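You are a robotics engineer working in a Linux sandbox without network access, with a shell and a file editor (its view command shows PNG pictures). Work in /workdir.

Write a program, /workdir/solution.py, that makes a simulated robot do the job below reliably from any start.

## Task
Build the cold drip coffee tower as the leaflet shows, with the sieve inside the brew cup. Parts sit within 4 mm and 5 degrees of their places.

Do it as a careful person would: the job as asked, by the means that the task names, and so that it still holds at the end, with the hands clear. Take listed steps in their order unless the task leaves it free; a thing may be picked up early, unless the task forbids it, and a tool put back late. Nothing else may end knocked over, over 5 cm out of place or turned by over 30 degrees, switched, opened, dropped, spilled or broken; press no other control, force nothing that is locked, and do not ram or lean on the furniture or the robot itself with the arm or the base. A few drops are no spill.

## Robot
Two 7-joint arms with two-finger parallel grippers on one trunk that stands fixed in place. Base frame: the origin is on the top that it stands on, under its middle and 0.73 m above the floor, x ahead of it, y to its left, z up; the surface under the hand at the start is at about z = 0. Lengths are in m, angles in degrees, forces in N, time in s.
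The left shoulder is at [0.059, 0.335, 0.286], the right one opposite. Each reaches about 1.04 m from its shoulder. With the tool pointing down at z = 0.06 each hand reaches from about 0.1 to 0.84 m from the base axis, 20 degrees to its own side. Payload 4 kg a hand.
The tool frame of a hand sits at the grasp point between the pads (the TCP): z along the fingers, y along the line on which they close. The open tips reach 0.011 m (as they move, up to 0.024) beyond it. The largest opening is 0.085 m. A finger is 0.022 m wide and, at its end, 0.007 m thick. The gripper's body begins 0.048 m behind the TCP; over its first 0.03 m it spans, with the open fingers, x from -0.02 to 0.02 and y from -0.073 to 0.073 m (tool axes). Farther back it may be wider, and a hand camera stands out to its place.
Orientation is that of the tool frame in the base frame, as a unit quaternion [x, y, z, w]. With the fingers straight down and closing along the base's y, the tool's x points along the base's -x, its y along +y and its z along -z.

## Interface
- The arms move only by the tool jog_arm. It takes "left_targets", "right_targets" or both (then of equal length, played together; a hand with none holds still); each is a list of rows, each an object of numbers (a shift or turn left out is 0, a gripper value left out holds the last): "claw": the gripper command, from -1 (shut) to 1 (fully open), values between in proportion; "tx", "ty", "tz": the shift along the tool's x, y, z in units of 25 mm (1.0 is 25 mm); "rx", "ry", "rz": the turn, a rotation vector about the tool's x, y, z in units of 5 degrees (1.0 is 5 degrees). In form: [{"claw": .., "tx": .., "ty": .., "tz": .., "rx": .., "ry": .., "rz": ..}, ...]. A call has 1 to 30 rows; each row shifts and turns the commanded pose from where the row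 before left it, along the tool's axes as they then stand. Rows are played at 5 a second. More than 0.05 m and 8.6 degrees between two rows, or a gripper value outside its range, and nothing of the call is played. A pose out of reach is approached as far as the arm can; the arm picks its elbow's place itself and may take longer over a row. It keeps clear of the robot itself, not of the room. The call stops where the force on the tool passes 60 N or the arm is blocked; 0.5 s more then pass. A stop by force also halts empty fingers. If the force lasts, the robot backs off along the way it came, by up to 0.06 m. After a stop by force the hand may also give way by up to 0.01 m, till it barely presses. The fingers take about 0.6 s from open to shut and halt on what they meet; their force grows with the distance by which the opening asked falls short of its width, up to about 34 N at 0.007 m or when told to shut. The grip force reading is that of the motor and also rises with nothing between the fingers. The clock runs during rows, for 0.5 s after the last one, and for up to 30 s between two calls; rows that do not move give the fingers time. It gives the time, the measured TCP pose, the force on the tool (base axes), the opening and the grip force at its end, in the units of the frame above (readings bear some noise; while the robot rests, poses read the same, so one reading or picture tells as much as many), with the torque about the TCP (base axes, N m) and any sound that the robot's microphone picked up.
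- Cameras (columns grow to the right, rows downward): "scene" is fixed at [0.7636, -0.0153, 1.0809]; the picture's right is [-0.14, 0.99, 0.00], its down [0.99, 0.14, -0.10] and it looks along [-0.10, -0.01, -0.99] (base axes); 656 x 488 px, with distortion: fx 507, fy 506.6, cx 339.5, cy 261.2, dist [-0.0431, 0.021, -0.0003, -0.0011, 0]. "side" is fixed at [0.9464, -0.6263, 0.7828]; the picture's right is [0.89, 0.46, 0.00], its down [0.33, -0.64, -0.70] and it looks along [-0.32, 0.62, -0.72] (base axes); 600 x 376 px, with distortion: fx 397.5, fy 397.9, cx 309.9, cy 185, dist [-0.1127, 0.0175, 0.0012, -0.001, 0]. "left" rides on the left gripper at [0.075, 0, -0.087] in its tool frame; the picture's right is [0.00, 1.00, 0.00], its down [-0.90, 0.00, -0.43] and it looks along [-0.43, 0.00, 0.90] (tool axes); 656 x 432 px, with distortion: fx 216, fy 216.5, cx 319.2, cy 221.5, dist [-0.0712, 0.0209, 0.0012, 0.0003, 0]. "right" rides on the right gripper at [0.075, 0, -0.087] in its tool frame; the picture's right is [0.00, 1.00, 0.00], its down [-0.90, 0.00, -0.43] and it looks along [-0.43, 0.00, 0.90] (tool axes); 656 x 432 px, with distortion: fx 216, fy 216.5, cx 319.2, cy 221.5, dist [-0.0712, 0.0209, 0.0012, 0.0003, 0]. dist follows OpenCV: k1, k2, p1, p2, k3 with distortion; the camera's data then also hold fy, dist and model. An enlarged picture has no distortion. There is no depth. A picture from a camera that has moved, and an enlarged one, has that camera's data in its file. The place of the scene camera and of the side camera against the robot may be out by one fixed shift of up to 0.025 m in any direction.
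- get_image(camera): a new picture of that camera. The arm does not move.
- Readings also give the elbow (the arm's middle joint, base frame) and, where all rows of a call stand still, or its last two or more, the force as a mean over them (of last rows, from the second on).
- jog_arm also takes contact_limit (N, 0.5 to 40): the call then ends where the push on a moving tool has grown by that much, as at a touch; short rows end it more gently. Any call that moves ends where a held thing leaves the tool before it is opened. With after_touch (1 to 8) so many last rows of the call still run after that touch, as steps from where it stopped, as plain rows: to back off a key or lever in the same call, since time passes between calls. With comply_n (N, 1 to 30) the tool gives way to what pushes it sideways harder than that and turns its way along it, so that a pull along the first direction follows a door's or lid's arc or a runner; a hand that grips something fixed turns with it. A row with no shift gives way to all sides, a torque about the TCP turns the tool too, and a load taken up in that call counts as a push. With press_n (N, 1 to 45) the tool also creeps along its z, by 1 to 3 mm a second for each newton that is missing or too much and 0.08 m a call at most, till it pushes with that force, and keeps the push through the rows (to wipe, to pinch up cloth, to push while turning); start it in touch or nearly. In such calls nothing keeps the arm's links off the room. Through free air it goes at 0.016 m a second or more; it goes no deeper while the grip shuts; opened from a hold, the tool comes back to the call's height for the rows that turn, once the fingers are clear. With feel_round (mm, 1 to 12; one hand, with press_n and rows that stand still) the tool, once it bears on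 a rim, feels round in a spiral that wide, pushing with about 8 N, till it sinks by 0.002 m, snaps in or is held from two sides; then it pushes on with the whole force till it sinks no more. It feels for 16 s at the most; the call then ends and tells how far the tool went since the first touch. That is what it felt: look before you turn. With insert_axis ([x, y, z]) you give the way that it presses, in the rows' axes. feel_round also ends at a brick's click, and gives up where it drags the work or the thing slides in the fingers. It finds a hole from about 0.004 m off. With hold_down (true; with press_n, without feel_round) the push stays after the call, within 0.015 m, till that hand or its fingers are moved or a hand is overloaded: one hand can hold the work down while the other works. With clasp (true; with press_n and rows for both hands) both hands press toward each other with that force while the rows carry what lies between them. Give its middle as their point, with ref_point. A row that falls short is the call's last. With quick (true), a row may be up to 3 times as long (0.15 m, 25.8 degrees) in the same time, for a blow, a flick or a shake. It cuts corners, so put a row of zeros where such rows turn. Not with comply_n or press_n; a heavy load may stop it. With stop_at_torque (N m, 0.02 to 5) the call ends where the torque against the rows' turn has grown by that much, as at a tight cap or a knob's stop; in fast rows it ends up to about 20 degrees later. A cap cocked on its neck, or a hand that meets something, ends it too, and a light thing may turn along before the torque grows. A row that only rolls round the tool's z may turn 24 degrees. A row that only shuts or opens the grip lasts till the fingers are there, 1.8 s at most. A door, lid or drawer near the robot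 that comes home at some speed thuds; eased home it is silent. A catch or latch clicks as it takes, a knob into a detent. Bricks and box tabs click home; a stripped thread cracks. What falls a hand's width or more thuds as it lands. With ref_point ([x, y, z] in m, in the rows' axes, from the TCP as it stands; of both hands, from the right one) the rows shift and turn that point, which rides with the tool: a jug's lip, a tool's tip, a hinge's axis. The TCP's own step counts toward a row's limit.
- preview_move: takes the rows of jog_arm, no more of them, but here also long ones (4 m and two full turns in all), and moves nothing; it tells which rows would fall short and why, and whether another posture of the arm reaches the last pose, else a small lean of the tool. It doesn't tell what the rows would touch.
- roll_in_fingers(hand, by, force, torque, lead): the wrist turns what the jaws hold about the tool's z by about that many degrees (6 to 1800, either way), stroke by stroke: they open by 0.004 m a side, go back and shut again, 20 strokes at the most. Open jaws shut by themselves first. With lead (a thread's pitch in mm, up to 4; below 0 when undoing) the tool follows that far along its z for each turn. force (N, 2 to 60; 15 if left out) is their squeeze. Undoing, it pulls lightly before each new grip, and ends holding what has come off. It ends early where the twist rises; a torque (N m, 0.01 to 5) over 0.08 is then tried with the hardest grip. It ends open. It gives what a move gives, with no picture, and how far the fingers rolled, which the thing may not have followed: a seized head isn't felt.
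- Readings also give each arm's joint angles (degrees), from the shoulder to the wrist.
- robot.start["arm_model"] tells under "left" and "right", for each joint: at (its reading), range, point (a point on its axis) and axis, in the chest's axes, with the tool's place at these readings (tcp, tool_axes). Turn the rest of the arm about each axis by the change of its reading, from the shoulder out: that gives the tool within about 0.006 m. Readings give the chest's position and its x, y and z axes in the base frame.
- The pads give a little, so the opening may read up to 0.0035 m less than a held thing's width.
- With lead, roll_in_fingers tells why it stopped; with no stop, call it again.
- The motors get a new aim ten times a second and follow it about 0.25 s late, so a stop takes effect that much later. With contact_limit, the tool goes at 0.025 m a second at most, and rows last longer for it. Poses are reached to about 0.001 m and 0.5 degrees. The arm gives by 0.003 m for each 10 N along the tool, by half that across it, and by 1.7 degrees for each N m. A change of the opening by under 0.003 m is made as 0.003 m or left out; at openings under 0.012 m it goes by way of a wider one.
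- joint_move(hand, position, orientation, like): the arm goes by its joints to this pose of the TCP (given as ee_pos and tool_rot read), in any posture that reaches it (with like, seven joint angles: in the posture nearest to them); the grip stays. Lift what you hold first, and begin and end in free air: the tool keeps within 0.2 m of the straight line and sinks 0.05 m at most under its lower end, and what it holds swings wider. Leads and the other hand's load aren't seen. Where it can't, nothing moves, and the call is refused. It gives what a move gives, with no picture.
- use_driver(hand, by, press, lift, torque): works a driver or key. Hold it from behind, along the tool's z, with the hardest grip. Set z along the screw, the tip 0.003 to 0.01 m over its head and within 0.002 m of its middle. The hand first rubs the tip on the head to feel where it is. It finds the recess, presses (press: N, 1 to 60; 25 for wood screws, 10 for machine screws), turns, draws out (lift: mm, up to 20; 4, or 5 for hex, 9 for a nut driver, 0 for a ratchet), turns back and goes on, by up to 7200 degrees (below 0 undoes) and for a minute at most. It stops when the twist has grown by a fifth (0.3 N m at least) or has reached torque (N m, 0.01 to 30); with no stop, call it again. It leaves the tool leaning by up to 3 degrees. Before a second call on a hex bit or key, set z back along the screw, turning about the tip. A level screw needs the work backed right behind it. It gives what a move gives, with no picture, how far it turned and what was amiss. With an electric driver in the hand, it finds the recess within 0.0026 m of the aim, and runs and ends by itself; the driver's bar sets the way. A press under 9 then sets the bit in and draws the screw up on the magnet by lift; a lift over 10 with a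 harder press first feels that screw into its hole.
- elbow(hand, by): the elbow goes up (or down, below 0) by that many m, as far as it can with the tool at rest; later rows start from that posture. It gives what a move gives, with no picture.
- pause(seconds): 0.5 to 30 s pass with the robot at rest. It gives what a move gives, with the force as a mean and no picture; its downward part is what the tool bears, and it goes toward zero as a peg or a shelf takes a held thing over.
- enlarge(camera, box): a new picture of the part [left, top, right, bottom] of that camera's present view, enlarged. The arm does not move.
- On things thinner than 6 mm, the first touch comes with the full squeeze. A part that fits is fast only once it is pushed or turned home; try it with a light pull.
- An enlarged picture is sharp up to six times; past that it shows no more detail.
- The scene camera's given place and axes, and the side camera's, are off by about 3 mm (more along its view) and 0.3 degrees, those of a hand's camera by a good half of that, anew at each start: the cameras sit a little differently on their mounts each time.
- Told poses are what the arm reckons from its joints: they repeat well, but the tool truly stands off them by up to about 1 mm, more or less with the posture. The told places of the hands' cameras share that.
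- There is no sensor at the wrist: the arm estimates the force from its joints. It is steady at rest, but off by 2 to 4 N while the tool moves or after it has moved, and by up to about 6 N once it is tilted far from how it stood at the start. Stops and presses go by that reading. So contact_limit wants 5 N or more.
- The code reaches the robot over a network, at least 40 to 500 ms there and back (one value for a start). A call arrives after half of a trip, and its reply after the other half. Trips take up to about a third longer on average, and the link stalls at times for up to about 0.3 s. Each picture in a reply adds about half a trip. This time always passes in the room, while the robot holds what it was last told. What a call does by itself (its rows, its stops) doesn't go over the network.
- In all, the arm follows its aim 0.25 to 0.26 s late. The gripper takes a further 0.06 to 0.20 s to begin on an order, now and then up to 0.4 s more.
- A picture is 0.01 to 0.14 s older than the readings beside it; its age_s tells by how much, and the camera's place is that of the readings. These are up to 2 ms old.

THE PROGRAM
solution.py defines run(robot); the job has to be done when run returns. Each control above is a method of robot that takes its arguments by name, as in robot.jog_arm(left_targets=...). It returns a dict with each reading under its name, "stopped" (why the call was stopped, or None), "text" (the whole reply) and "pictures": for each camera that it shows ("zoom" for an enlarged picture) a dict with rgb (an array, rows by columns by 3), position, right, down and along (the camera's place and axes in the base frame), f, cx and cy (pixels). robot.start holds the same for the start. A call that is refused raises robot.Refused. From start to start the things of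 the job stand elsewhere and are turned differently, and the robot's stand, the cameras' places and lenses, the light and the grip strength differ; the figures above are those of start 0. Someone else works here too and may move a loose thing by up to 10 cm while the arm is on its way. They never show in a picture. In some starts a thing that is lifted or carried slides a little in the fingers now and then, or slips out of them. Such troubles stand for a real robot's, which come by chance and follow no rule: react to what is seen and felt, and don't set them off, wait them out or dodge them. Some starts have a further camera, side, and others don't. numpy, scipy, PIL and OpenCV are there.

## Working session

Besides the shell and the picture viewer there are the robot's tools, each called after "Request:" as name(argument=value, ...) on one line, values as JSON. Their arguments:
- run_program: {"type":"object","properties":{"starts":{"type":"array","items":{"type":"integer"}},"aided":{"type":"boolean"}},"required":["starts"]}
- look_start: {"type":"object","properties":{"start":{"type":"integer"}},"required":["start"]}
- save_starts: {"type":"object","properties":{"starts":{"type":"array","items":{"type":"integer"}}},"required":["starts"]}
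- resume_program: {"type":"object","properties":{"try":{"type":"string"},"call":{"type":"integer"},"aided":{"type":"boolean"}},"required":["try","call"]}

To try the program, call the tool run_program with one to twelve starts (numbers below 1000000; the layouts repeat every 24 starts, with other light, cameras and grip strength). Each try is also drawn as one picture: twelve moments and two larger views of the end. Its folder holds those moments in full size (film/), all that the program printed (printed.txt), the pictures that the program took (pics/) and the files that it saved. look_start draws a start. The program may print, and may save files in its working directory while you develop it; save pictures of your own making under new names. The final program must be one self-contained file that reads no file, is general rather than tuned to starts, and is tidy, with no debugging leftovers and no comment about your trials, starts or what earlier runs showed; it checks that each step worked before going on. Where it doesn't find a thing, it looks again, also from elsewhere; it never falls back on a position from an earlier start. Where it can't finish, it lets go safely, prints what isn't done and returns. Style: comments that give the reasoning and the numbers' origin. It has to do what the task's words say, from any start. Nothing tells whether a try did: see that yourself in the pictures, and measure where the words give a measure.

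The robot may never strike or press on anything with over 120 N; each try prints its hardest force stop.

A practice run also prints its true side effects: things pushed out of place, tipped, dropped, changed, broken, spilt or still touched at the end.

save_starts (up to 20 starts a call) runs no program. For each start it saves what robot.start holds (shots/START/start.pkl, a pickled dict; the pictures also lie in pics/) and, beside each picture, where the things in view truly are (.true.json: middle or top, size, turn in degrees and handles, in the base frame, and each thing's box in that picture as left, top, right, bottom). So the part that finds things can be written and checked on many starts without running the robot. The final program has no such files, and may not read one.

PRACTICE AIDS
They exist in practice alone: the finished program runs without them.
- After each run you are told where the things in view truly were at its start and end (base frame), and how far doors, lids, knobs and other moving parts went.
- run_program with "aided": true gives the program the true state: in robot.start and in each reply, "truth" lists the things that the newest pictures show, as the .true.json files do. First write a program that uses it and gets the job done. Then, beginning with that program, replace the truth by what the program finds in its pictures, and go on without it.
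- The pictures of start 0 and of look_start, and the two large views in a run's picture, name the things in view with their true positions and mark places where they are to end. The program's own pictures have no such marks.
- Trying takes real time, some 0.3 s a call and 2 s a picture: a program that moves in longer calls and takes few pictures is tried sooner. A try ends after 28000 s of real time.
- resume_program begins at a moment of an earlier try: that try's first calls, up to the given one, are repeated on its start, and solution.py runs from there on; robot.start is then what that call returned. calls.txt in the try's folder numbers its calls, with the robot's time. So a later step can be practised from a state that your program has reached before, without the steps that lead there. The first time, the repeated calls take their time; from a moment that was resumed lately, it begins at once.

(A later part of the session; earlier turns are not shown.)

```bash
cd /workdir; cat src/d_arm.py src/e_table.py
```

```text
# ---------------------------------------------------------------- the arms

DOWN = np.diag([-1.0, 1.0, -1.0])  # the tool pointing straight down
WIDEST = 85 * MM
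ELBOW_UP = [-27, 13, 0, 85, 0, 82, 58]  # either arm's joint angles when it is parked with the elbow straight up


def fingertip(opening):
    """How far the fingertips stand beyond the TCP: 11 mm when open, 24 mm when shut, on links 57.5 mm long."""
    return 11 * MM + np.sqrt((57.5 * MM) ** 2 - (opening / 2 - 5.5 * MM) ** 2) - 44 * MM


@functools.cache
def hand_boxes(opening):
    """Low and high corners (tool frame) of boxes round the hand. The fingers' are tight, the others have 3 mm to spare."""
    half, end = opening / 2 / MM, fingertip(opening) / MM
    finger = [((-11, half, end - 37.5), (11, half + 7.5, end)),
              ((-7, half + 7.5, end - 37.5), (7, half + 13.5, end - 6)),
              ((-20, half, -48), (20, half + 33, end - 37.5)),
              ((-20, half, -48), (20, half / 2 + 52, end - 55))]
    other = [((x0, -y1, z0), (x1, -y0, z1)) for (x0, y0, z0), (x1, y1, z1) in finger]
    knuckles = 67 + half * 9 / 42.5  # they draw in as the fingers shut
    palm, wrist = ((-23, -knuckles, -95), (23, knuckles, -47)), ((-58, -50, -360), (50, 50, -88))
    camera = ((30, -30, -115), (97, 30, -76))
    return np.array(finger + other + [palm, wrist, camera]) * MM


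@functools.cache
def hand_skin(opening):
    """Points on the faces of those boxes, closest together on the smallest."""
    points = []
    for low, high in hand_boxes(opening):
        spacing = np.clip(np.prod(high - low) ** (1 / 3) / 4, 5 * MM, 18 * MM)
        lines = [np.linspace(a, b, 2 + int((b - a) / spacing)) for a, b in zip(low, high)]
        block = np.stack(np.meshgrid(*lines), -1).reshape(-1, 3)
        points.append(block[np.any(np.isclose(block, low) | np.isclose(block, high), 1)])
    return np.concatenate(points)


class Hand:
    """A hand at one moment, as something that hides things and is to be kept off."""

    def __init__(self, pose, opening):
        self.pose = pose
        boxes = hand_boxes(round(float(np.clip(opening, 0, WIDEST)), 3))
        self.low, self.high = boxes[:, 0] - 2 * MM, boxes[:, 1] + 2 * MM

    def blocks(self, points, eye):
        p, way = self.pose.local(points)[:, None], ((eye - points) @ self.pose.R)[:, None] + 1e-12
        crossings = np.sort([(self.low - p) / way, (self.high - p) / way], 0)
        enter, leave = crossings[0].max(-1), crossings[1].min(-1)
        # A box that the ray leaves only beyond the eye is the camera's own housing.
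        return np.any((enter < leave) & (leave > 0) & (leave < 1), 1)

    def gap(self, points):
        """The distance from a sausage that holds the whole hand and wrist."""
        q = self.pose.local(points)
        return norm(q - UP * np.clip(q[..., 2:], -0.3, -0.06)) - 0.11


class Arm:
    """One arm with its hand and camera. Its poses are the told ones plus the offset that the camera has shown."""

    def __init__(self, robot, name, readings):
        self.robot, self.name, self.readings = robot, name, readings
        self.side = 1 if name == "left" else -1
        self.camera = Camera(robot, name)
        self.mount = self.pose.inverse() * camera_pose(self.camera.lens)
        model = robot.start["arm_model"][name]
        chest = Pose(readings["chest position"], np.transpose(readings["chest axes"]))
        first, second, _, elbow, _, wrist, _, tcp = chest.at([*model["point"], model["tcp"]])
        self.shoulder = np.r_[first[:2], second[2]]
        self.upper, self.fore, self.beyond = norm(elbow - second), norm(wrist - elbow), norm(tcp - wrist)
        self.load = None  # the thing held,
        self.in_hand = None  # its pose in the tool frame,
        self.held_width = None  # and the opening read on it

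    @property
    def pose(self):
        return Pose(self.readings[self.name + "_ee_pos"] + self.camera.offset,
                    Rotation.from_quat(self.readings[self.name + "_tool_rot"]).as_matrix())

    @property
    def opening(self):
        return self.readings[self.name + "_gripper_width"]

    @property
    def hand(self):
        return Hand(self.pose, self.opening)

    @property
    def skin(self):
        """Points on the hand and its load, in the tool frame."""
        skin = hand_skin(round(float(np.clip(self.opening, 0, WIDEST)), 3))
        return np.r_[skin, self.in_hand.at(self.load.shape.skin)] if self.load else skin

    def look(self, points, hands=()):
        return self.camera.look((self.pose * self.mount).shifted(-self.camera.offset), points, [self.hand, *hands])

    def pinched(self, thing):
        """The thing as flat pads hold a round part: its axis midway between them and square to their closing line."""
        if thing.shape.holes:
            return thing
        held = self.pose.inverse() * thing.pose
        pinch = held.p + held.axis * dot(UP * 12 * MM - held.p, held.axis)
        twist = np.r_[0, -pinch[1], 0, swing(held.axis, held.axis * (1, 0, 1))]
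        return Thing(thing.shape, self.pose * held.twisted(twist, pinch))

    def wrist_line(self, tool):
        """The distance and way from the shoulder to the wrist, and the ways up and to the left across that line."""
        line = tool.p - tool.axis * self.beyond - self.shoulder
        way = unit(line)
        high = unit(UP - way * way[..., 2:])
        return norm(line), way, high, np.cross(high, way)

    @property
    def swivel(self):
        """How far the elbow is turned from its top about that line."""
        _, _, high, left = self.wrist_line(self.pose)
        elbow = self.readings[self.name + "_elbow"] - self.shoulder
        return np.arctan2(elbow @ left, elbow @ high)

    def forearm(self, tool):
        """The wrist's distance, the forearm's way and the elbow's hinge at these tool poses, with the present swivel."""
        reach, way, high, left = self.wrist_line(tool)
        bulge = np.cos(self.swivel) * high + np.sin(self.swivel) * left
        cosine = np.clip((self.fore ** 2 - self.upper ** 2 + reach ** 2) / (2 * reach * self.fore), -1, 1)[..., None]
        return reach, cosine * way - np.sqrt(1 - cosine ** 2) * bulge, np.cross(bulge, way)

    def cloud(self, tool, skin):
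        """For each tool pose, the points of skin, followed by points round the forearm, which is about 90 mm thick."""
        _, way, hinge = self.forearm(tool)
        forearm = Pose(tool.p - tool.axis * self.beyond, np.stack([hinge, np.cross(way, hinge), way], -1))
        sleeve = np.concatenate([45 * MM * around(12) - UP * back for back in np.linspace(0, self.fore, 12)])
        return np.concatenate([tool.at(skin), forearm.at(sleeve)], -2)

    def posture(self, tool):
        """The wrist's distance and its three angles at these tool poses."""
        reach, way, hinge = self.forearm(tool)
        sweep = np.arctan2(dot(tool.axis, hinge), dot(tool.axis, np.cross(hinge, way)))
        roll = np.arctan2(-dot(way, tool.R[..., 1]), dot(way, tool.R[..., 0]))
        return reach, sweep, angle(way, tool.axis), roll

    def strain(self, tool):
        """0 where the arm is at ease and 1 where plans end; the joints' limits and the straight wrist lie at 1.5 or more."""
        reach, sweep, bend, roll = self.posture(tool)
        longest = self.upper + self.fore
        return np.max([0 * reach, (reach - longest + 0.075) / 0.05, (0.36 - reach) / 0.06, (np.abs(sweep) / DEG - 90) / 40,
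                       (bend / DEG - 96) / 14, (35 - bend / DEG) / 15, (np.abs(roll) / DEG - 105) / 45], 0)

    def line(self, a, b, stride, ease=False):
        """Poses from a straight to b, rolling the way round on which the last joint does not pass its stop."""
        lean = swing(a.axis, b.axis)
        roll = turn_between(turn(lean) @ a.R, b.R)[2]
        roll += 2 * np.pi * np.round((self.posture(b)[3] - self.posture(a)[3] - roll) / (2 * np.pi))
        steps = [1.0] * int(np.ceil(max(norm(b.p - a.p) / stride, np.hypot(norm(lean), roll) / (8 * DEG), 0.5)))
        if ease and len(steps) > 1:
            steps = [0.25, 0.6, *steps[1:], 0.6, 0.25]
        shares = (np.cumsum([0, *steps]) / sum(steps))[:, None]
        return Pose(a.p + shares * (b.p - a.p), turn(shares * lean) @ a.R @ turn(shares * roll * UP))

    def check_load(self):
        """The fingers close in when the load is gone, but also when it has slid to where it is thinner."""
        self.load.pose = self.pose * self.in_hand
        if self.opening < max(self.held_width - 6 * MM, self.held_width / 2):
            self.readings.update(self.robot.pause(seconds=1))
            if self.opening < 2 * MM:
                lost, self.load = self.load, None
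                raise Lost(lost, "slipped out of the fingers")
            self.held_width = self.opening
            raise Trouble(f"the {self.load.shape.name} has slid far in the fingers")

    def jog(self, rows, **options):
        """Plays the rows. Tells why they were stopped, if they were."""
        for first in range(0, len(rows), 30):
            self.readings.update(self.robot.jog_arm(**{self.name + "_targets": rows[first:first + 30]}, **options))
            if self.load:
                self.check_load()
            if "thud" in self.readings["text"]:
                raise Upset("something was heard to fall")
            if self.readings["stopped"]:
                return self.readings["stopped"]
        return None

    def rows(self, goal, stride, ease):
        poses = self.line(self.pose, goal, stride, ease)
        shifts = np.einsum("ni,nij->nj", np.diff(poses.p, axis=0), poses.R[:-1]) / (25 * MM)
        turns = turn_between(poses.R[:-1], poses.R[1:]) / (5 * DEG)
        return [dict(zip(("tx", "ty", "tz", "rx", "ry", "rz"), map(float, row))) for row in np.c_[shifts, turns]]

    def move(self, goal, stride=40 * MM, within=6 * MM):
        """Goes straight through free air, and makes up what is left while that is more than within."""
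        for _ in range(3):
            stopped = self.jog(self.rows(goal, stride, True) + [{}])
            if stopped:
                raise Upset(f"the {self.name} arm was stopped: {stopped}")
            left = norm(self.pose.p - goal.p) + 0.08 * norm(turn_between(self.pose.R, goal.R))
            if left < within:
                return
        if left > within + 3 * MM:
            raise Trouble(f"the {self.name} arm does not reach {np.round(goal.p, 3)}")

    def raise_elbow(self):
        """The elbow drifts out as the hand is turned, till the wrist meets a stop or the forearm lies low over the mat."""
        if abs(self.swivel) > 12 * DEG:
            with contextlib.suppress(self.robot.Refused):  # plans then go by the elbow as it is
                self.readings.update(self.robot.elbow(hand=self.name, by=0.3))

    def unwind(self, goal):
        """If the shoulder or the wrist stands the other way round, where it soon meets a stop, goes there by the joints."""
        angles = self.readings[self.name + "_joint angles"]
        if abs(angles[0]) > 90 or min(angles[1], angles[5]) < 0:
            with contextlib.suppress(self.robot.Refused):  # it is tried again whenever the arm is parked
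                self.readings.update(self.robot.joint_move(
                    hand=self.name, position=(goal.p - self.camera.offset).tolist(),
                    orientation=Rotation.from_matrix(goal.R).as_quat().tolist(), like=ELBOW_UP))

    def feel(self, goal, stride):
        """Goes slowly and stops at a touch; 7 N is just over what the force reading may err by. Tells the way left."""
        self.jog(self.rows(goal, stride, False), contact_limit=7)
        return norm(self.pose.p - goal.p)

    def grip(self, opening):
        self.jog([{"claw": float(np.clip(2 * opening / WIDEST - 1, -1, 1))}])


# ---------------------------------------------------------------- what is where

KIT = [RING] * 2 + [RESERVOIR, CARAFE, CUP, DISH, LID, SIEVE] + [LONG_POST] * 3 + [SHORT_POST] * 3 + [ROD]
TILE = 120 * MM  # a part looks much the same anywhere within a square this wide
STRAY = 0.1  # how far beyond the mat a missing part is sought
SURE, LIKELY = 0.45, 0.3  # likeness at which a part counts as found anywhere, and where it is expected
SEATED = 0.35  # and in the tower, where a part scores 0.43 or more, and its empty place up to 0.26


def likeness(views, thing, others):
    colours = [Template(view, [thing], others, MM, True).shares(np.zeros((1, 6)))[1][0] for view in views]
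    return agreement(views, [thing], others) * np.mean(colours)


def best_view(views, point):
    return min(views, key=lambda view: np.max(np.abs(view.project(point) / view.size - 0.5)))


class Table:
    """The tower as far as it is built, the loose parts, and what they are laid out on."""

    def __init__(self):
        self.seated = {}  # for each step that is done, its part; 0 is the base
        self.loose, self.fixtures = [], []
        self.mirages = []  # finds that a closer look has not borne out
        self.lost = {}  # for a shape, where a part of it was last seen
        self.last_view, self.last_parts = None, []  # the scene when all parts were last accounted for
        self.changes = None  # which of its pixels may now show a lost part
        self.stand = None
        self.mat = None  # low and high corner
        self.level = MAT
        self.back = 0.0  # the x behind which the leaflet may stand
        self.foot = None  # the middle of the base itself, which the play of the upper storeys does not move

    @property
    def tower(self):
        return [self.seated[step] for step in sorted(self.seated)]

    def begin(self, base):
        self.seated, self.foot = {0: base}, base.middle
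        # The leaflet's board stands behind the mat, 0.13 m or more from the base's middle.
        self.back, self.level = base.pose.p[0] - 0.13, base.pose.p[2]

    def things(self, *without):
        return [thing for thing in self.tower + self.loose + self.fixtures if thing not in without]

    def missing(self):
        shapes = list(KIT)
        for thing in self.tower[1:] + self.loose:
            shapes.remove(thing.shape)
        return shapes

    def lose(self, thing):
        self.seated = {step: part for step, part in self.seated.items() if part is not thing}
        self.loose = [part for part in self.loose if part is not thing]
        self.lost[thing.shape] = thing.middle

    def places(self, margin):
        """The middles of the tiles that cover the mat and a margin round it."""
        low, high = self.mat
        counts = np.ceil(((high - low)[:2] + 2 * margin) / TILE).astype(int)
        lines = [(a + b) / 2 + TILE * (np.arange(count) - (count - 1) / 2) for a, b, count in zip(low, high, counts)]
        return [np.array([x, y, low[2]]) for x in lines[0] for y in lines[1]]

    def remember(self, view):
        self.last_view, self.last_parts = view, [Thing(part.shape, part.pose) for part in self.loose]

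    def changes_in(self, view):
        """A lost part can only be where the scene looks different than it last did, or where it was itself."""
        if self.last_view is None:
            return None
        # In the blurred root of the brightness the grain stays under 0.02, and the glass of the carafe makes 0.04.
        exposure = np.median(self.last_view.tone / view.tone, (0, 1))
        difference = np.abs(cv2.GaussianBlur(view.tone * exposure - self.last_view.tone, (0, 0), 0.8)).max(2)
        changes = (difference > 0.03).astype(np.uint8)
        for part in self.last_parts:
            if part.shape in self.missing() and not any(map(part.matches, self.tower + self.loose)):
                cv2.fillConvexPoly(changes, cv2.convexHull(view.project(part.skin).astype(np.int32)), 1)
        return changes

    def credit(self, thing, shifts=np.zeros((1, 3))):
        """How far a find at each of the shifts is to be believed, from 0 to 1: wood's edges look much like parts."""
        # A part is moved by 0.1 m at most, and one that falls seldom rolls much farther.
        away = norm((thing.middle + shifts - self.lost.get(thing.shape, thing.middle + shifts))[:, :2])
        credit = np.interp(away, (0.15, 0.3), (1, 0.7))
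        if self.changes is not None:
            skin = thing.skin
            pixels = self.last_view.project(shifts[:, None] + skin[::len(skin) // 24]).round().astype(int)
            column, row = np.moveaxis(np.clip(pixels, 0, self.last_view.size - 1), -1, 0)
            credit *= np.interp(self.changes[row, column].mean(1), (0.2, 0.7), (0.3, 1))
        return credit

    def move_tower(self, found, slid):
        """Takes over the poses found for the tower's parts. Unless it has slid, they only tell how its top stands."""
        for thing, there in zip(self.tower, found):
            thing.pose = there.pose
        if slid:
            self.foot = self.tower[0].middle

    def off_leaflet(self, points):
        """The distance from the leaflet's board, which leans back and is 0.27 m high."""
        return np.maximum((points[..., 0] - self.back + 0.5 * points[..., 2]) * 0.9, points[..., 2] - 0.28)

    def clearance(self, clouds, without=(), hand=None):
        """The least distance of each cloud of points from the things, the leaflet and another hand."""
        points = clouds.reshape(-1, 3)
        gaps = np.minimum(self.off_leaflet(points), Shape.BORDER)
        if hand:
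            gaps = np.minimum(gaps, hand.gap(points))
        low, high = points.min(0), points.max(0)
        for thing in self.things(*without):
            first, last = thing.box(Shape.BORDER)
            if np.all(first < high) and np.all(last > low):
                near = np.flatnonzero((points[:, 2] < last[2]) & (points[:, 1] > first[1]) & (points[:, 1] < last[1]))
                gaps[near] = np.minimum(gaps[near], thing.gap(points[near]))
        return gaps.reshape(clouds.shape[:-1]).min(-1)

    def awkwardness(self, points):
        """How far the points lie from where the hand has room: off the tower and the leaflet, within reach, on the mat."""
        cramped = np.maximum(0.2 - norm((points - self.foot)[..., :2]), 0)
        astray = norm((points - np.clip(points, *self.mat))[..., :2])
        return 2 * cramped + np.maximum(np.abs(points[..., 0] - self.foot[0]) - 0.07, 0) + 10 * astray

    def has_room(self, thing, *without):
        """Whether the thing can be there, given what is known; a fit may be some millimetres out."""
        skin = thing.skin
        # A part may stand in a fixture, and the leaflet is full of pictures of the parts.
        others = [other for other in self.things(*without) if thing.shape is STAND or other not in self.fixtures]
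        return self.off_leaflet(thing.middle) > 0 and all(
            np.mean(other.gap(skin) < 1 * MM) < 0.15 and other.gap(thing.middle) > -3 * MM
            and norm(other.middle - thing.middle) > 15 * MM for other in others)

    def confirm(self, views, things):
        """Follows the things where they have shifted a little. Returns those that should be in sight and are not."""
        absent = []
        for thing in things:
            view, others = best_view(views, thing.middle), self.things(thing)
            if view.shows(thing.skin, others).mean() < 0.4 or view.frames(thing.skin).mean() < 0.9:
                continue
            found, _ = locate([view], thing, others, spans((7, 7, 0)), spans((2, 2, 1), (1, 1, 0)), True, 1)
            if likeness([view], found, others) < LIKELY:
                absent.append(thing)
            elif thing.upright:
                thing.pose = thing.pose.shifted((found.middle - thing.middle) * (1, 1, 0))
        return absent

    def guesses(self, shape, views, places, tilt):
        """The best rough matches of the shape, tilted so far in any direction, in the tiles round the places."""
        blur = 3 * MM if tilt else 2.5 * MM
        shifts = lattice(spans((TILE / 2 / MM, TILE / 2 / MM, 0)), blur, 0)
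        sway = np.sin(tilt) * max(shape.height / 2, shape.radius)
        axes = around(1 + int(sway * np.pi / blur / 1.4)) * np.sin(tilt) + UP * np.cos(tilt)
        found = []
        for place in places:
            view = best_view(views, place)
            spots = place + shifts[:, :3] + UP * shape.radius
            colours = view.layers(2.0)[[DIRECTIONS + COLOURS.index(colour) for colour, _, _ in shape.paint]].max(0)
            pixels = np.clip((view.project(spots) / 2).astype(int) + 1, 0, np.array(colours.shape[::-1]) - 1)
            if tilt and np.sum(in_sight(spots[colours[pixels[:, 1], pixels[:, 0]] > 0.5], view.pose.p, self.things())) < 5:
                continue
            for axis in axes:
                thing = Thing(shape, shape.resting(place, axis, self.level))
                credit = self.credit(thing, shifts[:, :3])
                near, credit = shifts[credit > LIKELY], credit[credit > LIKELY]
                if len(near) == 0:
                    continue
                scores = Template(view, [thing], (), blur, True).scores(near) * credit
                for _ in range(3):
                    best = np.argmax(scores)
                    found.append((scores[best], Thing(shape, thing.pose.shifted(near[best, :3])), view))
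                    scores[norm(near - near[best]) < 20 * MM] = 0
        return sorted(found, key=lambda guess: -guess[0])

    def fit(self, view, thing, tilt):
        """Fits a rough match closely. One picture hardly tells height or tilt, so what lies flat is kept on the mat."""
        others, shape = self.tower + self.loose, thing.shape
        if tilt == shape.lies:
            coarse, fine = spans((4, 4, 0), (0, 0, 12)), spans((2, 2, 0), (0, 0, 4))
        elif tilt % 180:
            coarse, fine = leeway(thing, (4, 4, 0), 12), leeway(thing, (2, 2, 10), 4, 1)
        else:
            coarse, fine = spans((4, 4, 0)), leeway(thing, (2, 2, 10 if shape.holes else 2), 0, 1)
        thing, _ = locate([view], thing, others, coarse, fine, True, 1)
        if tilt % 180 and (turned := right_way_round([view], thing, others)) is not thing:
            thing, _ = locate([view], turned, others, coarse, fine, True, 1)
        if shape.holes:
            thing, = spun([view], [thing], others)
            thing = thing.twisted(refine([view], [thing], others, fine), thing.middle)
        sunk = max(shape.resting(thing.middle, thing.pose.axis, self.level).p[2] - thing.pose.p[2], 0)
        sight = view.pose.p - thing.middle
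        return Thing(shape, thing.pose.shifted(sight * sunk / sight[2]))

    def find(self, shape, views, places, fallen=False):
        """The matches of the shape that are not parts known already, each with its likeness, the best first."""
        tilts = {0: 1.0}  # and how far each is believed; the steep ones are for a part that leans on something
        if fallen:
            tilts.update({25: 0.8} if shape.holes else {**dict.fromkeys((25, 54, 78, 102, 180), 0.8), shape.lies: 1.0})
        found = []
        for tilt, belief in tilts.items():
            tried = []
            for _, thing, view in self.guesses(shape, views, places, tilt * DEG):
                if any(map(thing.matches, tried)) or not self.has_room(thing):
                    continue
                tried.append(thing)
                thing = self.fit(view, thing, tilt)
                value = likeness([view], thing, self.tower + self.loose) * self.credit(thing)[0] * belief
                if self.has_room(thing):
                    found.append((thing, value * 0.7 ** sum(map(thing.matches, self.mirages))))
                if len(tried) == 6:
                    break
        return sorted(found, key=lambda match: -match[1])

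    def find_standing(self, shape, views, least=SURE):
        """The best match of the shape upright on the mat, if it is good enough."""
        return next((thing for thing, value in self.find(shape, views, self.places(0)) if value > least), None)

    def gather(self, views):
        """Finds the parts as they are laid out. What each stands in or on stays there when the part is taken."""
        def under(shapes):
            return [Thing(shapes[thing.shape], Pose(thing.pose.p).raised_to(self.level))
                    for thing in self.loose if thing.shape in shapes and thing.upright]

        for shape in self.missing():
            self.loose += filter(None, [self.find_standing(shape, views)])
        self.fixtures = under({LONG_POST: RACK, SHORT_POST: PEG, ROD: BLOCK, RING: BARS})
        # The stand shows only where the reservoir is off it.
        self.stand = self.find_standing(STAND, views)
        self.fixtures += [self.stand] if self.stand else under({RESERVOIR: STAND})
```

```bash
cd /workdir; cat src/f_plan.py
```

```text
# ---------------------------------------------------------------- planning

HOVER = 90 * MM  # how far back along its axis the hand looks at a part, before a grip and after one
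ARRIVAL = 30 * MM  # a part arrives this high over its mouth, in case it has slid down in the fingers


class Place:
    """Where a part goes: at an offset from the thing that bears it (figures in mm).

    entry: how far it travels from the mouth to its seat. drop: how far above the seat the fingers must let go.
    """

    def __init__(self, support, offset, entry, drop=0):
        self.support, self.offset = support, Pose(np.multiply(offset, MM))
        self.entry, self.drop = entry * MM, drop * MM
        self.release = (2 if drop else 4) * MM  # each finger opens by this much; less where there is no room

    @property
    def pose(self):
        return self.support.pose * self.offset


class Grasp:
    """The tool's pose in a part's frame, the width held, the room beside each open finger, and how poor a hold it is."""

    def __init__(self, pose, width, slack, cost):
        self.pose, self.width, self.slack, self.cost = pose, width, slack, cost


@functools.cache
def grasps(shape):
    """Every way to hold the shape across its axis, the best first. A ring is held by its rim, between two holes."""
    found = []
    for rank, (width, z0, z1) in enumerate(shape.grips):
        end = fingertip(width)
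        stretch = np.outer(np.arange(z0 + 0.25 * MM, z1, 0.5 * MM), UP)
        heights = z1 + np.r_[np.arange(12, -18, -1.5), np.arange(-18, (z0 - z1) / MM, -12)] * MM
        mounts = [Pose(np.zeros(3))]
        tilts = [0] + [sign * tilt for tilt in (8, 15, 22, 30, 45, 60, 75, 90, 105, 120, 135) for sign in (1, -1)]
        if shape.holes:
            rim = Pose(around(6)[1] * (shape.radius - width / 2), turn(-30 * DEG * UP))
            mounts, tilts = [rim, rim * spins(2)[1]], [0]
        for tilt, lying in itertools.product(tilts, (False, True)):
            R, options, kept = turn((0, tilt * DEG, 0)) @ DOWN, [], []
            offs = np.array((0, 4, 7, 10, 13) if abs(tilt) > 20 else (0,)) * MM
            if lying:  # on a thin part that lies on the mat, the corner of the pad has to stay 3 mm over the mat
                corner = np.abs(R[0]) @ (11, 0, 15) * MM
                offs = [corner - max(width / 2 - 3 * MM, 3 * MM)] if abs(tilt) >= 30 and width < 30 * MM else []
            # The pad's working face is 18 mm wide and reaches from 2 to 30 mm behind the tip; off draws it back.
            for height, off in itertools.product(heights, offs):
                pose = Pose((np.sign(tilt) * off, 0, height) - R[:, 2] * (end - 15 * MM), R)
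                x, _, z = pose.local(stretch).T
                contact = np.sum((np.abs(x) < 9 * MM) & (z < end - 2 * MM) & (z > end - 30 * MM)) * 0.5 * MM
                if contact >= 3.5 * MM and shape.gap((mounts[0] * pose).at(hand_skin(width + 6 * MM))).min() >= 2 * MM:
                    options.append((abs(tilt) / 18 + 5 * (1 - contact / min(z1 - z0, 28 * MM)) + off / (10 * MM)
                                    + (z1 - height) / (60 * MM) + 3 * rank, pose))
            for cost, pose in sorted(options, key=lambda option: option[0]):
                if all(norm(pose.p - other) > (1 + min(abs(tilt) / 8, 3) + cost / 3 * bool(tilt)) * MM for other in kept):
                    kept.append(pose.p)
                    found += [Grasp(mount * pose, width, slack * MM, cost + extra)
                              for mount in mounts for slack, extra in ((8, 0), (4, 1.5))]
    return sorted(found, key=lambda grasp: grasp.cost)


class Planner:
    """Chooses hands, grasps and ways. Costs are in no unit: 1 is about as bad as a grasp tilted by 18 degrees."""

    def __init__(self, table, arms):
        self.table, self.arms = table, arms
        self.random = np.random.default_rng(0)
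        self.whim = 0.0  # grows with each failure, so that the same choice is not made again

    def other(self, arm):
        return self.arms[1 - self.arms.index(arm)]

    def easiest(self, arm, tools, ways, skin, thing, ample, limit):
        """The cost and index of the best of the tool poses, each of which must also be good when shifted by the ways.

        With no limit to the cost, a choice made earlier is being checked; it may then use up the margins that it left.
        """
        least, bearable, limit = (0, 1.25, np.inf) if limit is None else (1.5 * MM, 1, limit)
        ways = np.array([np.broadcast_to(way, tools.p.shape) for way in ways])
        strains = np.max([arm.strain(tools.shifted(way)) for way in ways], 0)
        costs = 3 * strains ** 2 + 0.1 * np.abs(arm.posture(tools)[3]) + self.whim * self.random.random(len(strains))
        order = np.argsort(costs)
        order = order[(strains[order] <= bearable) & (costs[order] < limit)]
        order = order[tools[order].at(skin)[..., 2].min(-1) > self.table.level + least]
        if len(order):  # a sample of the points rules most of them out quickly
            order = order[self.table.clearance(tools[order].at(skin[::11]), [thing]) > least]
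        best = None
        for index in order:
            if costs[index] >= limit - 0.1:
                break
            gap = self.table.clearance(arm.cloud(tools[index].shifted(ways[:, index]), skin), [thing]).min()
            cost = costs[index] + 3 * max(0, 1 - gap / ample) ** 2
            if gap > least and cost < limit:
                limit, best = cost, index
        return (np.inf, None) if best is None else (limit, best)

    def taking(self, arm, thing, grasp, turns, limit=None):
        tools = thing.pose * turns * grasp.pose
        ways = [np.zeros(3), -tools.axis * HOVER / 2, -tools.axis * HOVER, UP * 60 * MM]
        return self.easiest(arm, tools, ways, hand_skin(grasp.width + 2 * grasp.slack), thing, 10 * MM, limit)

    def setting(self, arm, thing, held, width, place, limit=None):
        """The cost and the tool's pose for letting go there, with the tool at the pose held in the part's frame."""
        tools = place.pose.shifted(UP * place.drop) * spins(thing.shape.turns) * held
        ways = [np.zeros(3), -tools.axis * HOVER, UP * (place.entry - place.drop + ARRIVAL)]
        skin = np.r_[hand_skin(width), hand_skin(width + 2 * place.release)]
        cost, index = self.easiest(arm, tools, ways, skin, thing, 4 * MM, limit)
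        return cost, None if index is None else tools[index]

    def choose(self, things, place):
        """The arm, the thing, the grasp and its turn that suit both the taking and the setting down; None if none do."""
        best, limit = None, np.inf
        turns = spins(things[0].shape.turns)
        for grasp in grasps(things[0].shape):
            if grasp.cost > limit - 0.3:
                break
            for arm, thing in itertools.product(self.arms, things):
                beyond = max(arm.side * (self.table.foot - thing.middle)[1], 0)  # the arm would lie across the tower
                cost = grasp.cost + 0.5 * beyond + 30 * beyond ** 2 + 0.3 + self.whim * self.random.random()
                taking, index = self.taking(arm, thing, grasp, turns, limit - cost)
                if index is not None:
                    cost += taking
                    cost += self.setting(arm, thing, grasp.pose, grasp.width, place, limit - cost)[0]
                    if cost < limit:
                        limit, best = cost, (arm, thing, grasp, turns[index:index + 1])
        return best

    def shoving(self, thing):
        """The arm, and two poses between which its shut fingers push the thing into the open; None if there is no way."""
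        table, skin, best, limit = self.table, hand_skin(0), None, np.inf
        tips = skin[skin[:, 2] > fingertip(0) - MM]
        leans = turn(np.concatenate([lean * DEG * around(12) for lean in (10, 25, 40, 55)]))
        # A lying part only goes straight when it is pushed along its axis or square to it.
        for heading in frame_on(UP, thing.pose.axis) @ spins(12 if thing.upright else 4).R:
            way, R = heading[:, 0], (leans[:, None] @ heading @ spins(4).R @ DOWN).reshape(-1, 3, 3)
            rear = thing.skin[thing.skin @ way < np.min(thing.skin @ way) + 4 * MM]
            if rear[:, 2].max() < table.level + 7 * MM:  # the fingers would ride over it
                continue
            tools = Pose(rear.mean(0) - way * 16 * MM - R[..., 2] * fingertip(0), R)
            tools = tools.shifted(np.outer(table.level + 1.6 * MM - tools.at(tips)[..., 2].min(1), UP))
            tools = tools[thing.gap(tools.at(skin)).min(1) > 2 * MM]
            for push, arm in itertools.product(np.outer((40, 70, 100, 130), way) * MM, self.arms):
                # The part may graze a fixture, which turns it aside, but nothing that could be pushed along.
                path = np.linspace(push / 8, push, 8)[:, None] + thing.skin
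                room = table.clearance(path, [thing])
                cost = 40 * table.awkwardness(thing.middle + push) + 100 * (max(30 * MM - room[-1], 0) - min(room.min(), 0))
                if len(tools.p) and room.min() > -8 * MM and table.clearance(path, [thing, *table.fixtures]).min() > 0:
                    ways = [share * push - back * tools.axis for share in (0, 0.5, 1) for back in (0, HOVER)]
                    effort, index = self.easiest(arm, tools, ways, skin, thing, 10 * MM, limit - cost)
                    if index is not None:
                        limit, best = cost + effort, (arm, tools[index], tools[index].shifted(push))
        return best

    def way_out(self, arm):
        """Poses that take a part just gripped clear: a lift or, where a ring overhangs it, a pull out from under that."""
        def cost(stops):
            legs = [arm.line(a, b, 8 * MM)[1:] for a, b in zip([arm.pose, *stops], stops)]
            gap = self.table.clearance(np.concatenate([arm.cloud(leg, arm.skin) for leg in legs]), [arm.load]).min()
            return norm(stops[1].p - arm.pose.p) - 30 * min(gap, 6 * MM) + max(arm.strain(stops[1]) - 1, 0)

        offs = (arm.load.skin - self.table.foot) * (1, 1, 0)
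        roofed = any(part.shape is RING and part.middle[2] > arm.load.middle[2] + 20 * MM for part in self.table.tower)
        if not roofed or norm(offs).min() > RING.radius + 6 * MM:
            return [arm.pose.shifted(UP * 35 * MM)]  # out of the deepest fixture, which is 30 mm
        pulls = [way * (RING.radius + 15 * MM - np.min(offs @ way)) for way in around(24)]
        lifts = [arm.pose.shifted(UP * lift * MM) for lift in (12, 24, 35)]
        return min(([lift, lift.shifted(pull)] for lift in lifts for pull in pulls if norm(pull) < 0.15), key=cost)

    def route(self, arm, goal):
        """Poses to pass on the way to the goal: up, across and down, with a way round at either end if need be."""
        start, skin, without, hand = arm.pose, arm.skin, [arm.load], self.other(arm).hand
        low, high = sorted((start, goal), key=lambda pose: pose.p[2])
        options = []
        for level in low.p[2] + np.arange(0, 0.36, 0.02):
            top = max(level, high.p[2])
            options.append([low.raised_to(level), high.raised_to(top)])
            if level < top - 0.03:
                vias = [*high.shifted(0.17 * around(8)), *Pose(low.p + 0.12 * around(8), low.R).shifted(UP * (top - low.p[2]))]
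                options += [[low.raised_to(level), via.raised_to(level), via, high] for via in vias]
        if low is goal:
            options = [stops[::-1] for stops in options]
        # What slips out of a low hand falls less far, so height costs as well as length.
        costs = [norm(np.diff([pose.p for pose in (start, *stops, goal)], axis=0)).sum() + 0.03 * len(stops)
                 + 0.5 * min(pose.p[2] for pose in stops) for stops in options]
        bearable = max(1.3, arm.strain(start) + 0.05, arm.strain(goal) + 0.05)
        ample = 22 * MM if arm.load else 35 * MM
        at_start = self.table.clearance(arm.cloud(start, skin), without)
        best, limit = None, np.inf
        for index in np.argsort(costs):
            if costs[index] >= limit:
                break
            stops = options[index] + [goal]
            up, *across, down = [arm.line(a, b, 25 * MM) for a, b in zip([start, *stops], stops)]
            if max(arm.strain(leg).max() for leg in (*across, down)) > bearable:
                continue
            clouds = np.concatenate([arm.cloud(leg, skin) for leg in across])
            gap = min(self.table.clearance(clouds, without, hand).min(), clouds[..., 2].min() - self.table.level)
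            cost = costs[index] + 20 * max(0, ample - gap)
            if gap > 4 * MM and cost < limit and self.table.clearance(arm.cloud(down, skin), without).min() > 1 * MM:
                # A tight way up is the last resort, but it is the only way for a part that is still in its hole.
                cost += self.table.clearance(arm.cloud(up, skin), without).min() < min(3 * MM, at_start - 0.5 * MM)
                if cost < limit:
                    best, limit = stops, cost
        if best is None:
            raise Trouble(f"the {arm.name} arm has no clear way to {np.round(goal.p, 3)}")
        return best

    def vantage(self, arm, centre, eyes, costs):
        """The easiest tool pose that puts the camera at one of the eyes, each with a cost of its own, facing centre."""
        ahead, across = arm.mount.axis, arm.mount.R[:, 0]
        sights = [frame_on(ahead + aside * across).T for aside in (0, -0.5, 0.5)]
        rolls = spins(12).R
        R = np.array([frame_on(centre - eye) @ rolls @ sight for eye in eyes for sight in sights]).reshape(-1, 3, 3)
        tools = Pose(np.repeat(eyes, 36, 0) - R @ arm.mount.p, R)
        strains = arm.strain(tools)
        costs = (np.repeat(costs, 36) + 2 * strains ** 2 + 0.6 * angle(tools.axis, -UP) ** 2
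                 + 0.15 * norm(turn_between(arm.pose.R, R)))
        for index in np.argsort(costs):
            cloud = arm.cloud(tools[index], arm.skin)
            gap = self.table.clearance(cloud, [arm.load], self.other(arm).hand)
            if strains[index] < 1 and min(gap, cloud[:, 2].min() - self.table.level) > 45 * MM:
                return tools[index]
        raise Trouble(f"the {arm.name} arm has no place to look from")

    @staticmethod
    def side_eyes(arm, centre):
        """Places on the arm's own side from which to look across at the centre, with the fingers well away from it."""
        return np.array([centre + 0.37 * (np.cos(rise) * around(1, arm.side * bearing)[0] + np.sin(rise) * UP)
                         for rise in np.array((20, 30, 42)) * DEG for bearing in np.arange(45, 136, 15) * DEG])

    def watch_pose(self, arm, place):
        """Where the other hand sees the held part and what bears it, along the closing line, about which a part swings."""
        watcher, thing = self.other(arm), arm.load
        mouth = place.pose.p + UP * place.entry
        seated = Thing(thing.shape, thing.pose.shifted(place.pose.p - thing.pose.p))
        points = np.r_[seated.skin, thing.skin]
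        eyes = self.side_eyes(watcher, mouth)
        seen = np.array([in_sight(points, eye, [*self.table.things(thing), arm.hand]).mean() for eye in eyes])
        along = np.abs(unit(eyes - mouth) @ arm.pose.R[:, 1])
        costs = 3 * (1 - seen) + 2 * (1 - along) + 2 * self.whim * self.random.random(len(eyes))
        return self.vantage(watcher, (mouth + thing.middle) / 2, eyes, costs)
```

```bash
cd /workdir; sed -n 1,300p src/g_job.py
```

```text
# ---------------------------------------------------------------- the job

# The leaflet's steps: the part, the step whose part bears it (0 is the base), and the figures of its Place.
# The fingers are too thick to open inside the cup, so the sieve is let go 15 mm over the cup's floor.
STEPS = {1: (CARAFE, 0, (0, 0, 20), 5),
         **{2 + post: (LONG_POST, 0, PITCH / MM * way + (0, 0, 6), 14) for post, way in enumerate(around(3))},
         5: (RING, 0, (0, 0, 136), 22),
         6: (CUP, 5, (0, 0, -23), 32),
         7: (SIEVE, 6, (0, 0, 4.5), 55.5, 15),
         8: (DISH, 6, (0, 0, 53), 7),
         **{9 + post: (SHORT_POST, 2 + post, (0, 0, 139), 13) for post in range(3)},
         12: (RING, 0, (0, 0, 230), 14),
         13: (RESERVOIR, 12, (0, 0, -20), 29),
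         14: (LID, 13, (0, 0, 97), 7),
         15: (ROD, 14, (0, 0, -62), 81)}
TRIES = 10  # for each step


class Job:
    def __init__(self, robot):
        readings = dict(robot.start)
        self.setbacks = (Trouble, robot.Refused, ValueError)  # the last from a fit that has nothing to go on
        self.arms = [Arm(robot, name, readings) for name in HANDS]
        self.scene = Camera(robot, "scene")
        self.table = Table()
        self.plan = Planner(self.table, self.arms)
        self.origin = None  # where the part in hand was taken from
        self.failures = 0  # at the present step

    # ---- moving

    def go(self, arm, goal, within=6 * MM):
        arm.raise_elbow()
        *stops, goal = self.plan.route(arm, goal)
        stride = 28 * MM if arm.load else 45 * MM
        for stop in stops:
            if min(norm(stop.p - arm.pose.p) + 0.1 * norm(turn_between(stop.R, arm.pose.R)), norm(stop.p - goal.p)) > 3 * MM:
                arm.move(stop, stride, max(within, 6 * MM))
                arm.raise_elbow()
        arm.move(goal, stride, within)
        arm.raise_elbow()

    @staticmethod
    def parking(arm):
        """High beside the arm's own end of the mat, where it hides nothing from the scene camera."""
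        return Pose((0.42, arm.side * 0.52, 0.34), turn(UP * arm.side * 150 * DEG) @ DOWN)

    def park(self, arm):
        goal = self.parking(arm)
        if arm.load:
            goal = Pose(goal.p, arm.pose.R)
        if norm(arm.pose.p - goal.p) > 30 * MM:
            self.go(arm, goal, 25 * MM)
        if not arm.load:
            arm.unwind(goal)

    # ---- finding things

    def scene_views(self, margin):
        """Enlarged pictures along the mat, which overlap by more than a ring's width."""
        low, high = self.table.mat
        reach = (high[0] - low[0]) / 2 + margin + 70 * MM
        middles = np.linspace(low[1] + 0.1 - margin, high[1] - 0.1 + margin, 2 + int((high[1] - low[1]) / 0.3))
        return [self.scene.look(camera_pose(self.scene.lens), ((low[0] + high[0]) / 2, y, low[2]) + reach * around(12),
                                [arm.hand for arm in self.arms]) for y in middles]

    def measure_mat(self, view):
        self.scene.mat, points = find_mat(view)
        self.table.mat = np.percentile(points, (0.5, 99.5), axis=0)

    def learn_hand(self, arm, base):
        """Looks at the base with the hand turned four ways, which parts the camera's error from the base's place."""
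        # Nothing as laid out stands higher than 0.17 m.
        over = Pose(base.pose.p * (1, 1, 0) + UP * 0.22, DOWN)
        turns = over * spins(24)
        views = []
        for roll, pitch in ((-135, 0), (-45, 12), (45, 0), (135, -12)):
            tool = turns[np.argmin(np.abs(arm.posture(turns)[3] + arm.side * roll * DEG))]
            if not views:
                arm.move(tool.raised_to(0.3))
            arm.move(tool.twisted(np.r_[0, 0, 0, tool.R[:, 1] * pitch * DEG], base.middle))
            if not views:
                wide = arm.look(base.surroundings(70 * MM))
                arm.camera.mat = find_mat(wide)[0]
                base, _ = locate([wide], base, (), spans((45, 45, 0)), leeway(base, (2, 2, 2), 0, 3), True)
            views.append(arm.look(base.surroundings(10 * MM)))
        base = Thing(BASE, Pose(base.pose.p, frame_on(UP, base.pose.R[:, 0])).raised_to(MAT))
        base = calibrate(views, base, leeway(base, (5, 5, 2), 0, 3))
        arm.move(arm.pose.raised_to(0.3))
        arm.move(self.parking(arm), within=25 * MM)
        if min(agreement([view], [base], ()) for view in views) < LIKELY:
            raise Trouble("the base is not where it was seen")
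        return base

    def get_ready(self):
        """Finds the base, ties the three cameras together on it, and finds the parts."""
        for arm in self.arms:
            arm.move(arm.pose.raised_to(max(arm.pose.p[2], 0.34)), within=25 * MM)
            arm.unwind(self.parking(arm))
            arm.move(self.parking(arm), within=25 * MM)
        for camera in (self.scene, *(arm.camera for arm in self.arms)):
            camera.offset, camera.error = np.zeros(3), np.zeros(6)
        whole = self.scene.look(camera_pose(self.scene.lens))
        self.measure_mat(whole)
        views = self.scene_views(0)
        seen = self.table.find_standing(BASE, views, LIKELY)
        if not seen:
            raise Trouble("the base is not in sight")
        left = self.learn_hand(self.arms[0], Thing(BASE, seen.pose.raised_to(MAT)))
        right = self.learn_hand(self.arms[1], left)
        if norm(left.pose.p - right.pose.p) > 8 * MM:
            raise Trouble("the base has been moved")
        base = Thing(BASE, Pose((left.pose.p + right.pose.p) / 2, frame_on(UP, left.pose.R[:, 0] + right.pose.R[:, 0])))
        for camera, own in ((self.arms[0].camera, left), (self.arms[1].camera, right), (self.scene, seen)):
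            camera.offset = base.pose.p - own.pose.p
        self.table.begin(base)
        self.measure_mat(whole)
        self.table.gather(views)

    def survey(self):
        """Checks the tower and the loose parts from above, and searches for any part that is missing."""
        table = self.table
        for arm in self.arms:
            self.park(arm)
        views, whole = self.scene_views(STRAY), self.scene.look(camera_pose(self.scene.lens))
        for thing in table.confirm(views, [thing for thing in table.loose if all(arm.load is not thing for arm in self.arms)]):
            table.lose(thing)
        view = best_view(views, table.tower[0].middle)
        if agreement([view], table.tower, table.loose) < LIKELY:
            moved = spun([view], search([view], table.tower, (), spans((110, 110, 0))), ())
            if agreement([view], moved, table.loose) > LIKELY:
                table.move_tower(moved, True)
        for shape in table.missing():
            self.seek(shape, views, whole)
        if not table.missing():
            table.remember(whole)

    def outlooks(self, shape, views, whole):
        """Views, and places in them, to seek a part in: where the scene has changed, then all along the mat by hand."""
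        table = self.table
        table.changes = table.changes_in(whole)
        yield views, table.places(STRAY)
        table.changes = None
        low, high = table.mat
        stations = [np.array([(low[0] + high[0]) / 2, y, table.level]) for y in np.linspace(low[1] + 0.05, high[1] - 0.05, 5)]
        for centre in sorted(stations, key=lambda centre: norm(centre - table.lost.get(shape, table.foot))):
            arm = self.free_arm(centre)
            self.go(arm, self.plan.vantage(arm, centre, centre + 0.42 * UP + 0.12 * around(8), np.zeros(8)), 25 * MM)
            places = [place for place in table.places(STRAY) if abs(place[1] - centre[1]) < 0.16]
            yield [arm.look(centre + 0.3 * around(12))], places

    def seek(self, shape, views, whole):
        """Looks for a missing part. A match counts only once a hand has seen it from close by and from two sides."""
        for outlook in self.outlooks(shape, views, whole):
            tried = []
            for thing, value in self.table.find(shape, *outlook, fallen=True):
                if value > LIKELY and len(tried) < 3 and not any(map(thing.matches, tried)):
                    tried.append(Thing(shape, thing.pose))
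                    self.table.loose.append(thing)
                    if self.verify(thing):
                        return
                    self.table.loose.remove(thing)

    def audit(self):
        """Looks at the whole tower from either side, and strikes off the parts that are no longer in it."""
        table, views = self.table, []
        skin = np.concatenate([thing.skin for thing in table.tower])
        centre = (skin.min(0) + skin.max(0)) / 2
        for arm in self.arms:
            if not arm.load:
                self.park(self.plan.other(arm))
                eyes = self.plan.side_eyes(arm, centre + UP * 50 * MM)
                self.go(arm, self.plan.vantage(arm, centre, eyes, 8 * eyes[:, 2]), 25 * MM)
                views.append(arm.look(skin))
        self.register(views, 0)
        fallen = []
        for thing in table.tower[:0:-1]:
            others = table.things(thing)
            if sum(len(view.marks([thing], others, 5)[0]) for view in views) < 40:  # the sieve, for one, is hidden
                continue
            # Shade takes the colour out of steel and china, so clear edges count by themselves.
            found, value = locate(views, thing, others, spans((2, 2, 0)), leeway(thing, (1, 1, 1), 1), count=1)
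            if value < 0.55 and likeness(views, found, others) < SEATED:
                table.lose(thing)
                fallen.append(thing)
            elif thing.shape is RING:  # all that is under it is caged in by its posts
                break
        if any(thing.shape is RING for thing in fallen):
            table.fixtures += fallen  # they may still hang about there, so the hands keep off
            raise Wrecked("the tower has come apart")
        if fallen:
            raise Trouble("parts have come off the tower")

    # ---- taking

    def inspect(self, arm, thing, hover):
        """Measures the thing from two sides, ending at that pose of the tool. Tells how like its shape it looks."""
        table = self.table
        asides = hover.shifted(70 * MM * around(8) + 20 * MM * UP)
        eyes = (asides * arm.mount).p
        parallax = angle(eyes - thing.middle, (hover * arm.mount).p - thing.middle)
        hidden = [1 - in_sight(thing.skin, eye, [Hand(pose, arm.opening), *table.things(thing)]).mean()
                  for eye, pose in zip(eyes, asides)]
        costs = (np.maximum(arm.strain(asides) - 0.5, 0) * 2 + hidden - parallax
                 + np.maximum(1 - table.clearance(arm.cloud(asides, arm.skin)) / (25 * MM), 0) * 2)
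        self.go(arm, asides[np.argmin(costs)])
        frame = thing.surroundings(20 * MM if thing.upright else 40 * MM)  # a lying part may be the other way round
        views = [arm.look(frame)]
        self.go(arm, hover)
        views.append(arm.look(frame))
        others = table.things(thing)
        if thing.upright:
            found, _ = locate(views, thing, others, leeway(thing, (12, 12, 10), 0, 4), leeway(thing, (2, 2, 2), 1, 2))
        else:
            # From above, a tilt is seen only roughly, so the search starts wide, led by the colours, and closes in.
            found = thing
            for shift, lean in ((20, 35), (10, 15), (4, 6)):
                coarse, fine = leeway(found, (shift, shift, shift), lean, 6), leeway(found, (2, 2, 2), 4, 2)
                found = right_way_round(views, locate(views, found, others, coarse, fine, shift > 4)[0], others)
            flat = Thing(thing.shape, thing.shape.resting(found.middle, thing.shape.lying(found.pose.axis), table.level))
            flat, value = locate(views, flat, others, spans((5, 5, 0), (0, 0, 4)), spans((2, 2, 0), (0, 0, 2)))
            found = flat if value > agreement(views, [found], others) - 0.05 else found
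        values = [likeness([view], found, others) for view in views]
        borne = -8 * MM < found.skin[:, 2].min() - table.level < 25 * MM  # by the mat, a fixture or the base
        if min(values) < LIKELY or not borne or not table.has_room(found, thing):
            table.mirages.append(thing)
            raise Lost(thing, "is not where it was seen")
        thing.pose = found.pose
        return np.mean(values)

    def free_arm(self, point):
        """The arm on that side, unless it holds something. The other one is taken out of its way."""
        arm = min(self.arms, key=lambda arm: (bool(arm.load), -arm.side * point[1]))
        self.park(self.plan.other(arm))
        return arm

    def verify(self, thing):
        """Measures the thing from close by. Tells whether it is surely there."""
        arm = self.free_arm(thing.middle)
        eyes = thing.middle + np.concatenate([height * UP + 0.06 * around(8) for height in (0.24, 0.32, 0.4)])
        try:
            return self.inspect(arm, thing, self.plan.vantage(arm, thing.middle, eyes, 5 * eyes[:, 2])) > SURE
        except Upset:
            raise
        except Trouble:
            return False

    def check_neighbours(self, arm, thing):
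        near = [other for other in self.table.loose if other is not thing and norm(other.middle - thing.middle) < 0.19]
        if near and self.failures < 3:
            for other in self.table.confirm([arm.look(np.concatenate([other.surroundings(15 * MM) for other in near]))], near):
                raise Lost(other, "has been moved")

    def take(self, choice, place):
        """Grips the chosen part and lifts it clear. The choice is made anew where a closer look speaks against it."""
        for _ in range(3):
            arm, thing, grasp, spin = choice
            self.park(self.plan.other(arm))
            arm.grip(grasp.width + 2 * grasp.slack)
            planned = (thing.pose * spin * grasp.pose)[0]
            self.inspect(arm, thing, planned.shifted(-planned.axis * HOVER))
            self.check_neighbours(arm, thing)
            tool = (thing.pose * spin * grasp.pose)[0]
            if norm(turn_between(tool.R, planned.R)) < 10 * DEG and self.plan.taking(arm, thing, grasp, spin)[1] is not None:
                break
            choice = self.plan.choose([thing], place)
            if choice is None:
                raise Trouble(f"there is no way to take the {thing.shape.name}")
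        else:
            raise Trouble(f"the {thing.shape.name} looks different each time")
        back = tool.shifted(-tool.axis * HOVER)
        if norm(back.p - arm.pose.p) > 5 * MM:
            arm.move(back)
        arm.move(tool.shifted(-tool.axis * 50 * MM), 15 * MM, 0.8 * MM)
        view = arm.look(thing.surroundings(10 * MM))
        if locate([view], thing, self.table.things(thing), spans((2, 2, 0)), spans((1, 1, 1)), count=1)[1] < LIKELY:
            arm.move(back, 15 * MM)
            raise Lost(thing, "has just been moved")
        if arm.feel(tool, 4.5 * MM) > 3 * MM:
            arm.move(back, 15 * MM)
            raise Trouble(f"the hand met something on its way to the {thing.shape.name}")
        arm.move(tool, within=1 * MM)
        arm.grip(0)
        if abs(arm.opening - grasp.width) > 4.5 * MM:
            arm.grip(grasp.width + 2 * grasp.slack)
            arm.move(back, 15 * MM)
            self.table.mirages.append(thing)
            raise Lost(thing, "was not between the fingers")
        self.origin = arm.pinched(thing).pose
        arm.load, arm.in_hand, arm.held_width = thing, arm.pose.inverse() * self.origin, arm.opening
        for stop in self.plan.way_out(arm):
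            arm.move(stop, 7 * MM)
        return arm

    # ---- setting down

    def register(self, views, least=LIKELY):
        """Lines the views up on the tower, so that a part is measured against it and not against the arms.

        What the views agree on is taken to be a move of the tower itself, which is returned.
```

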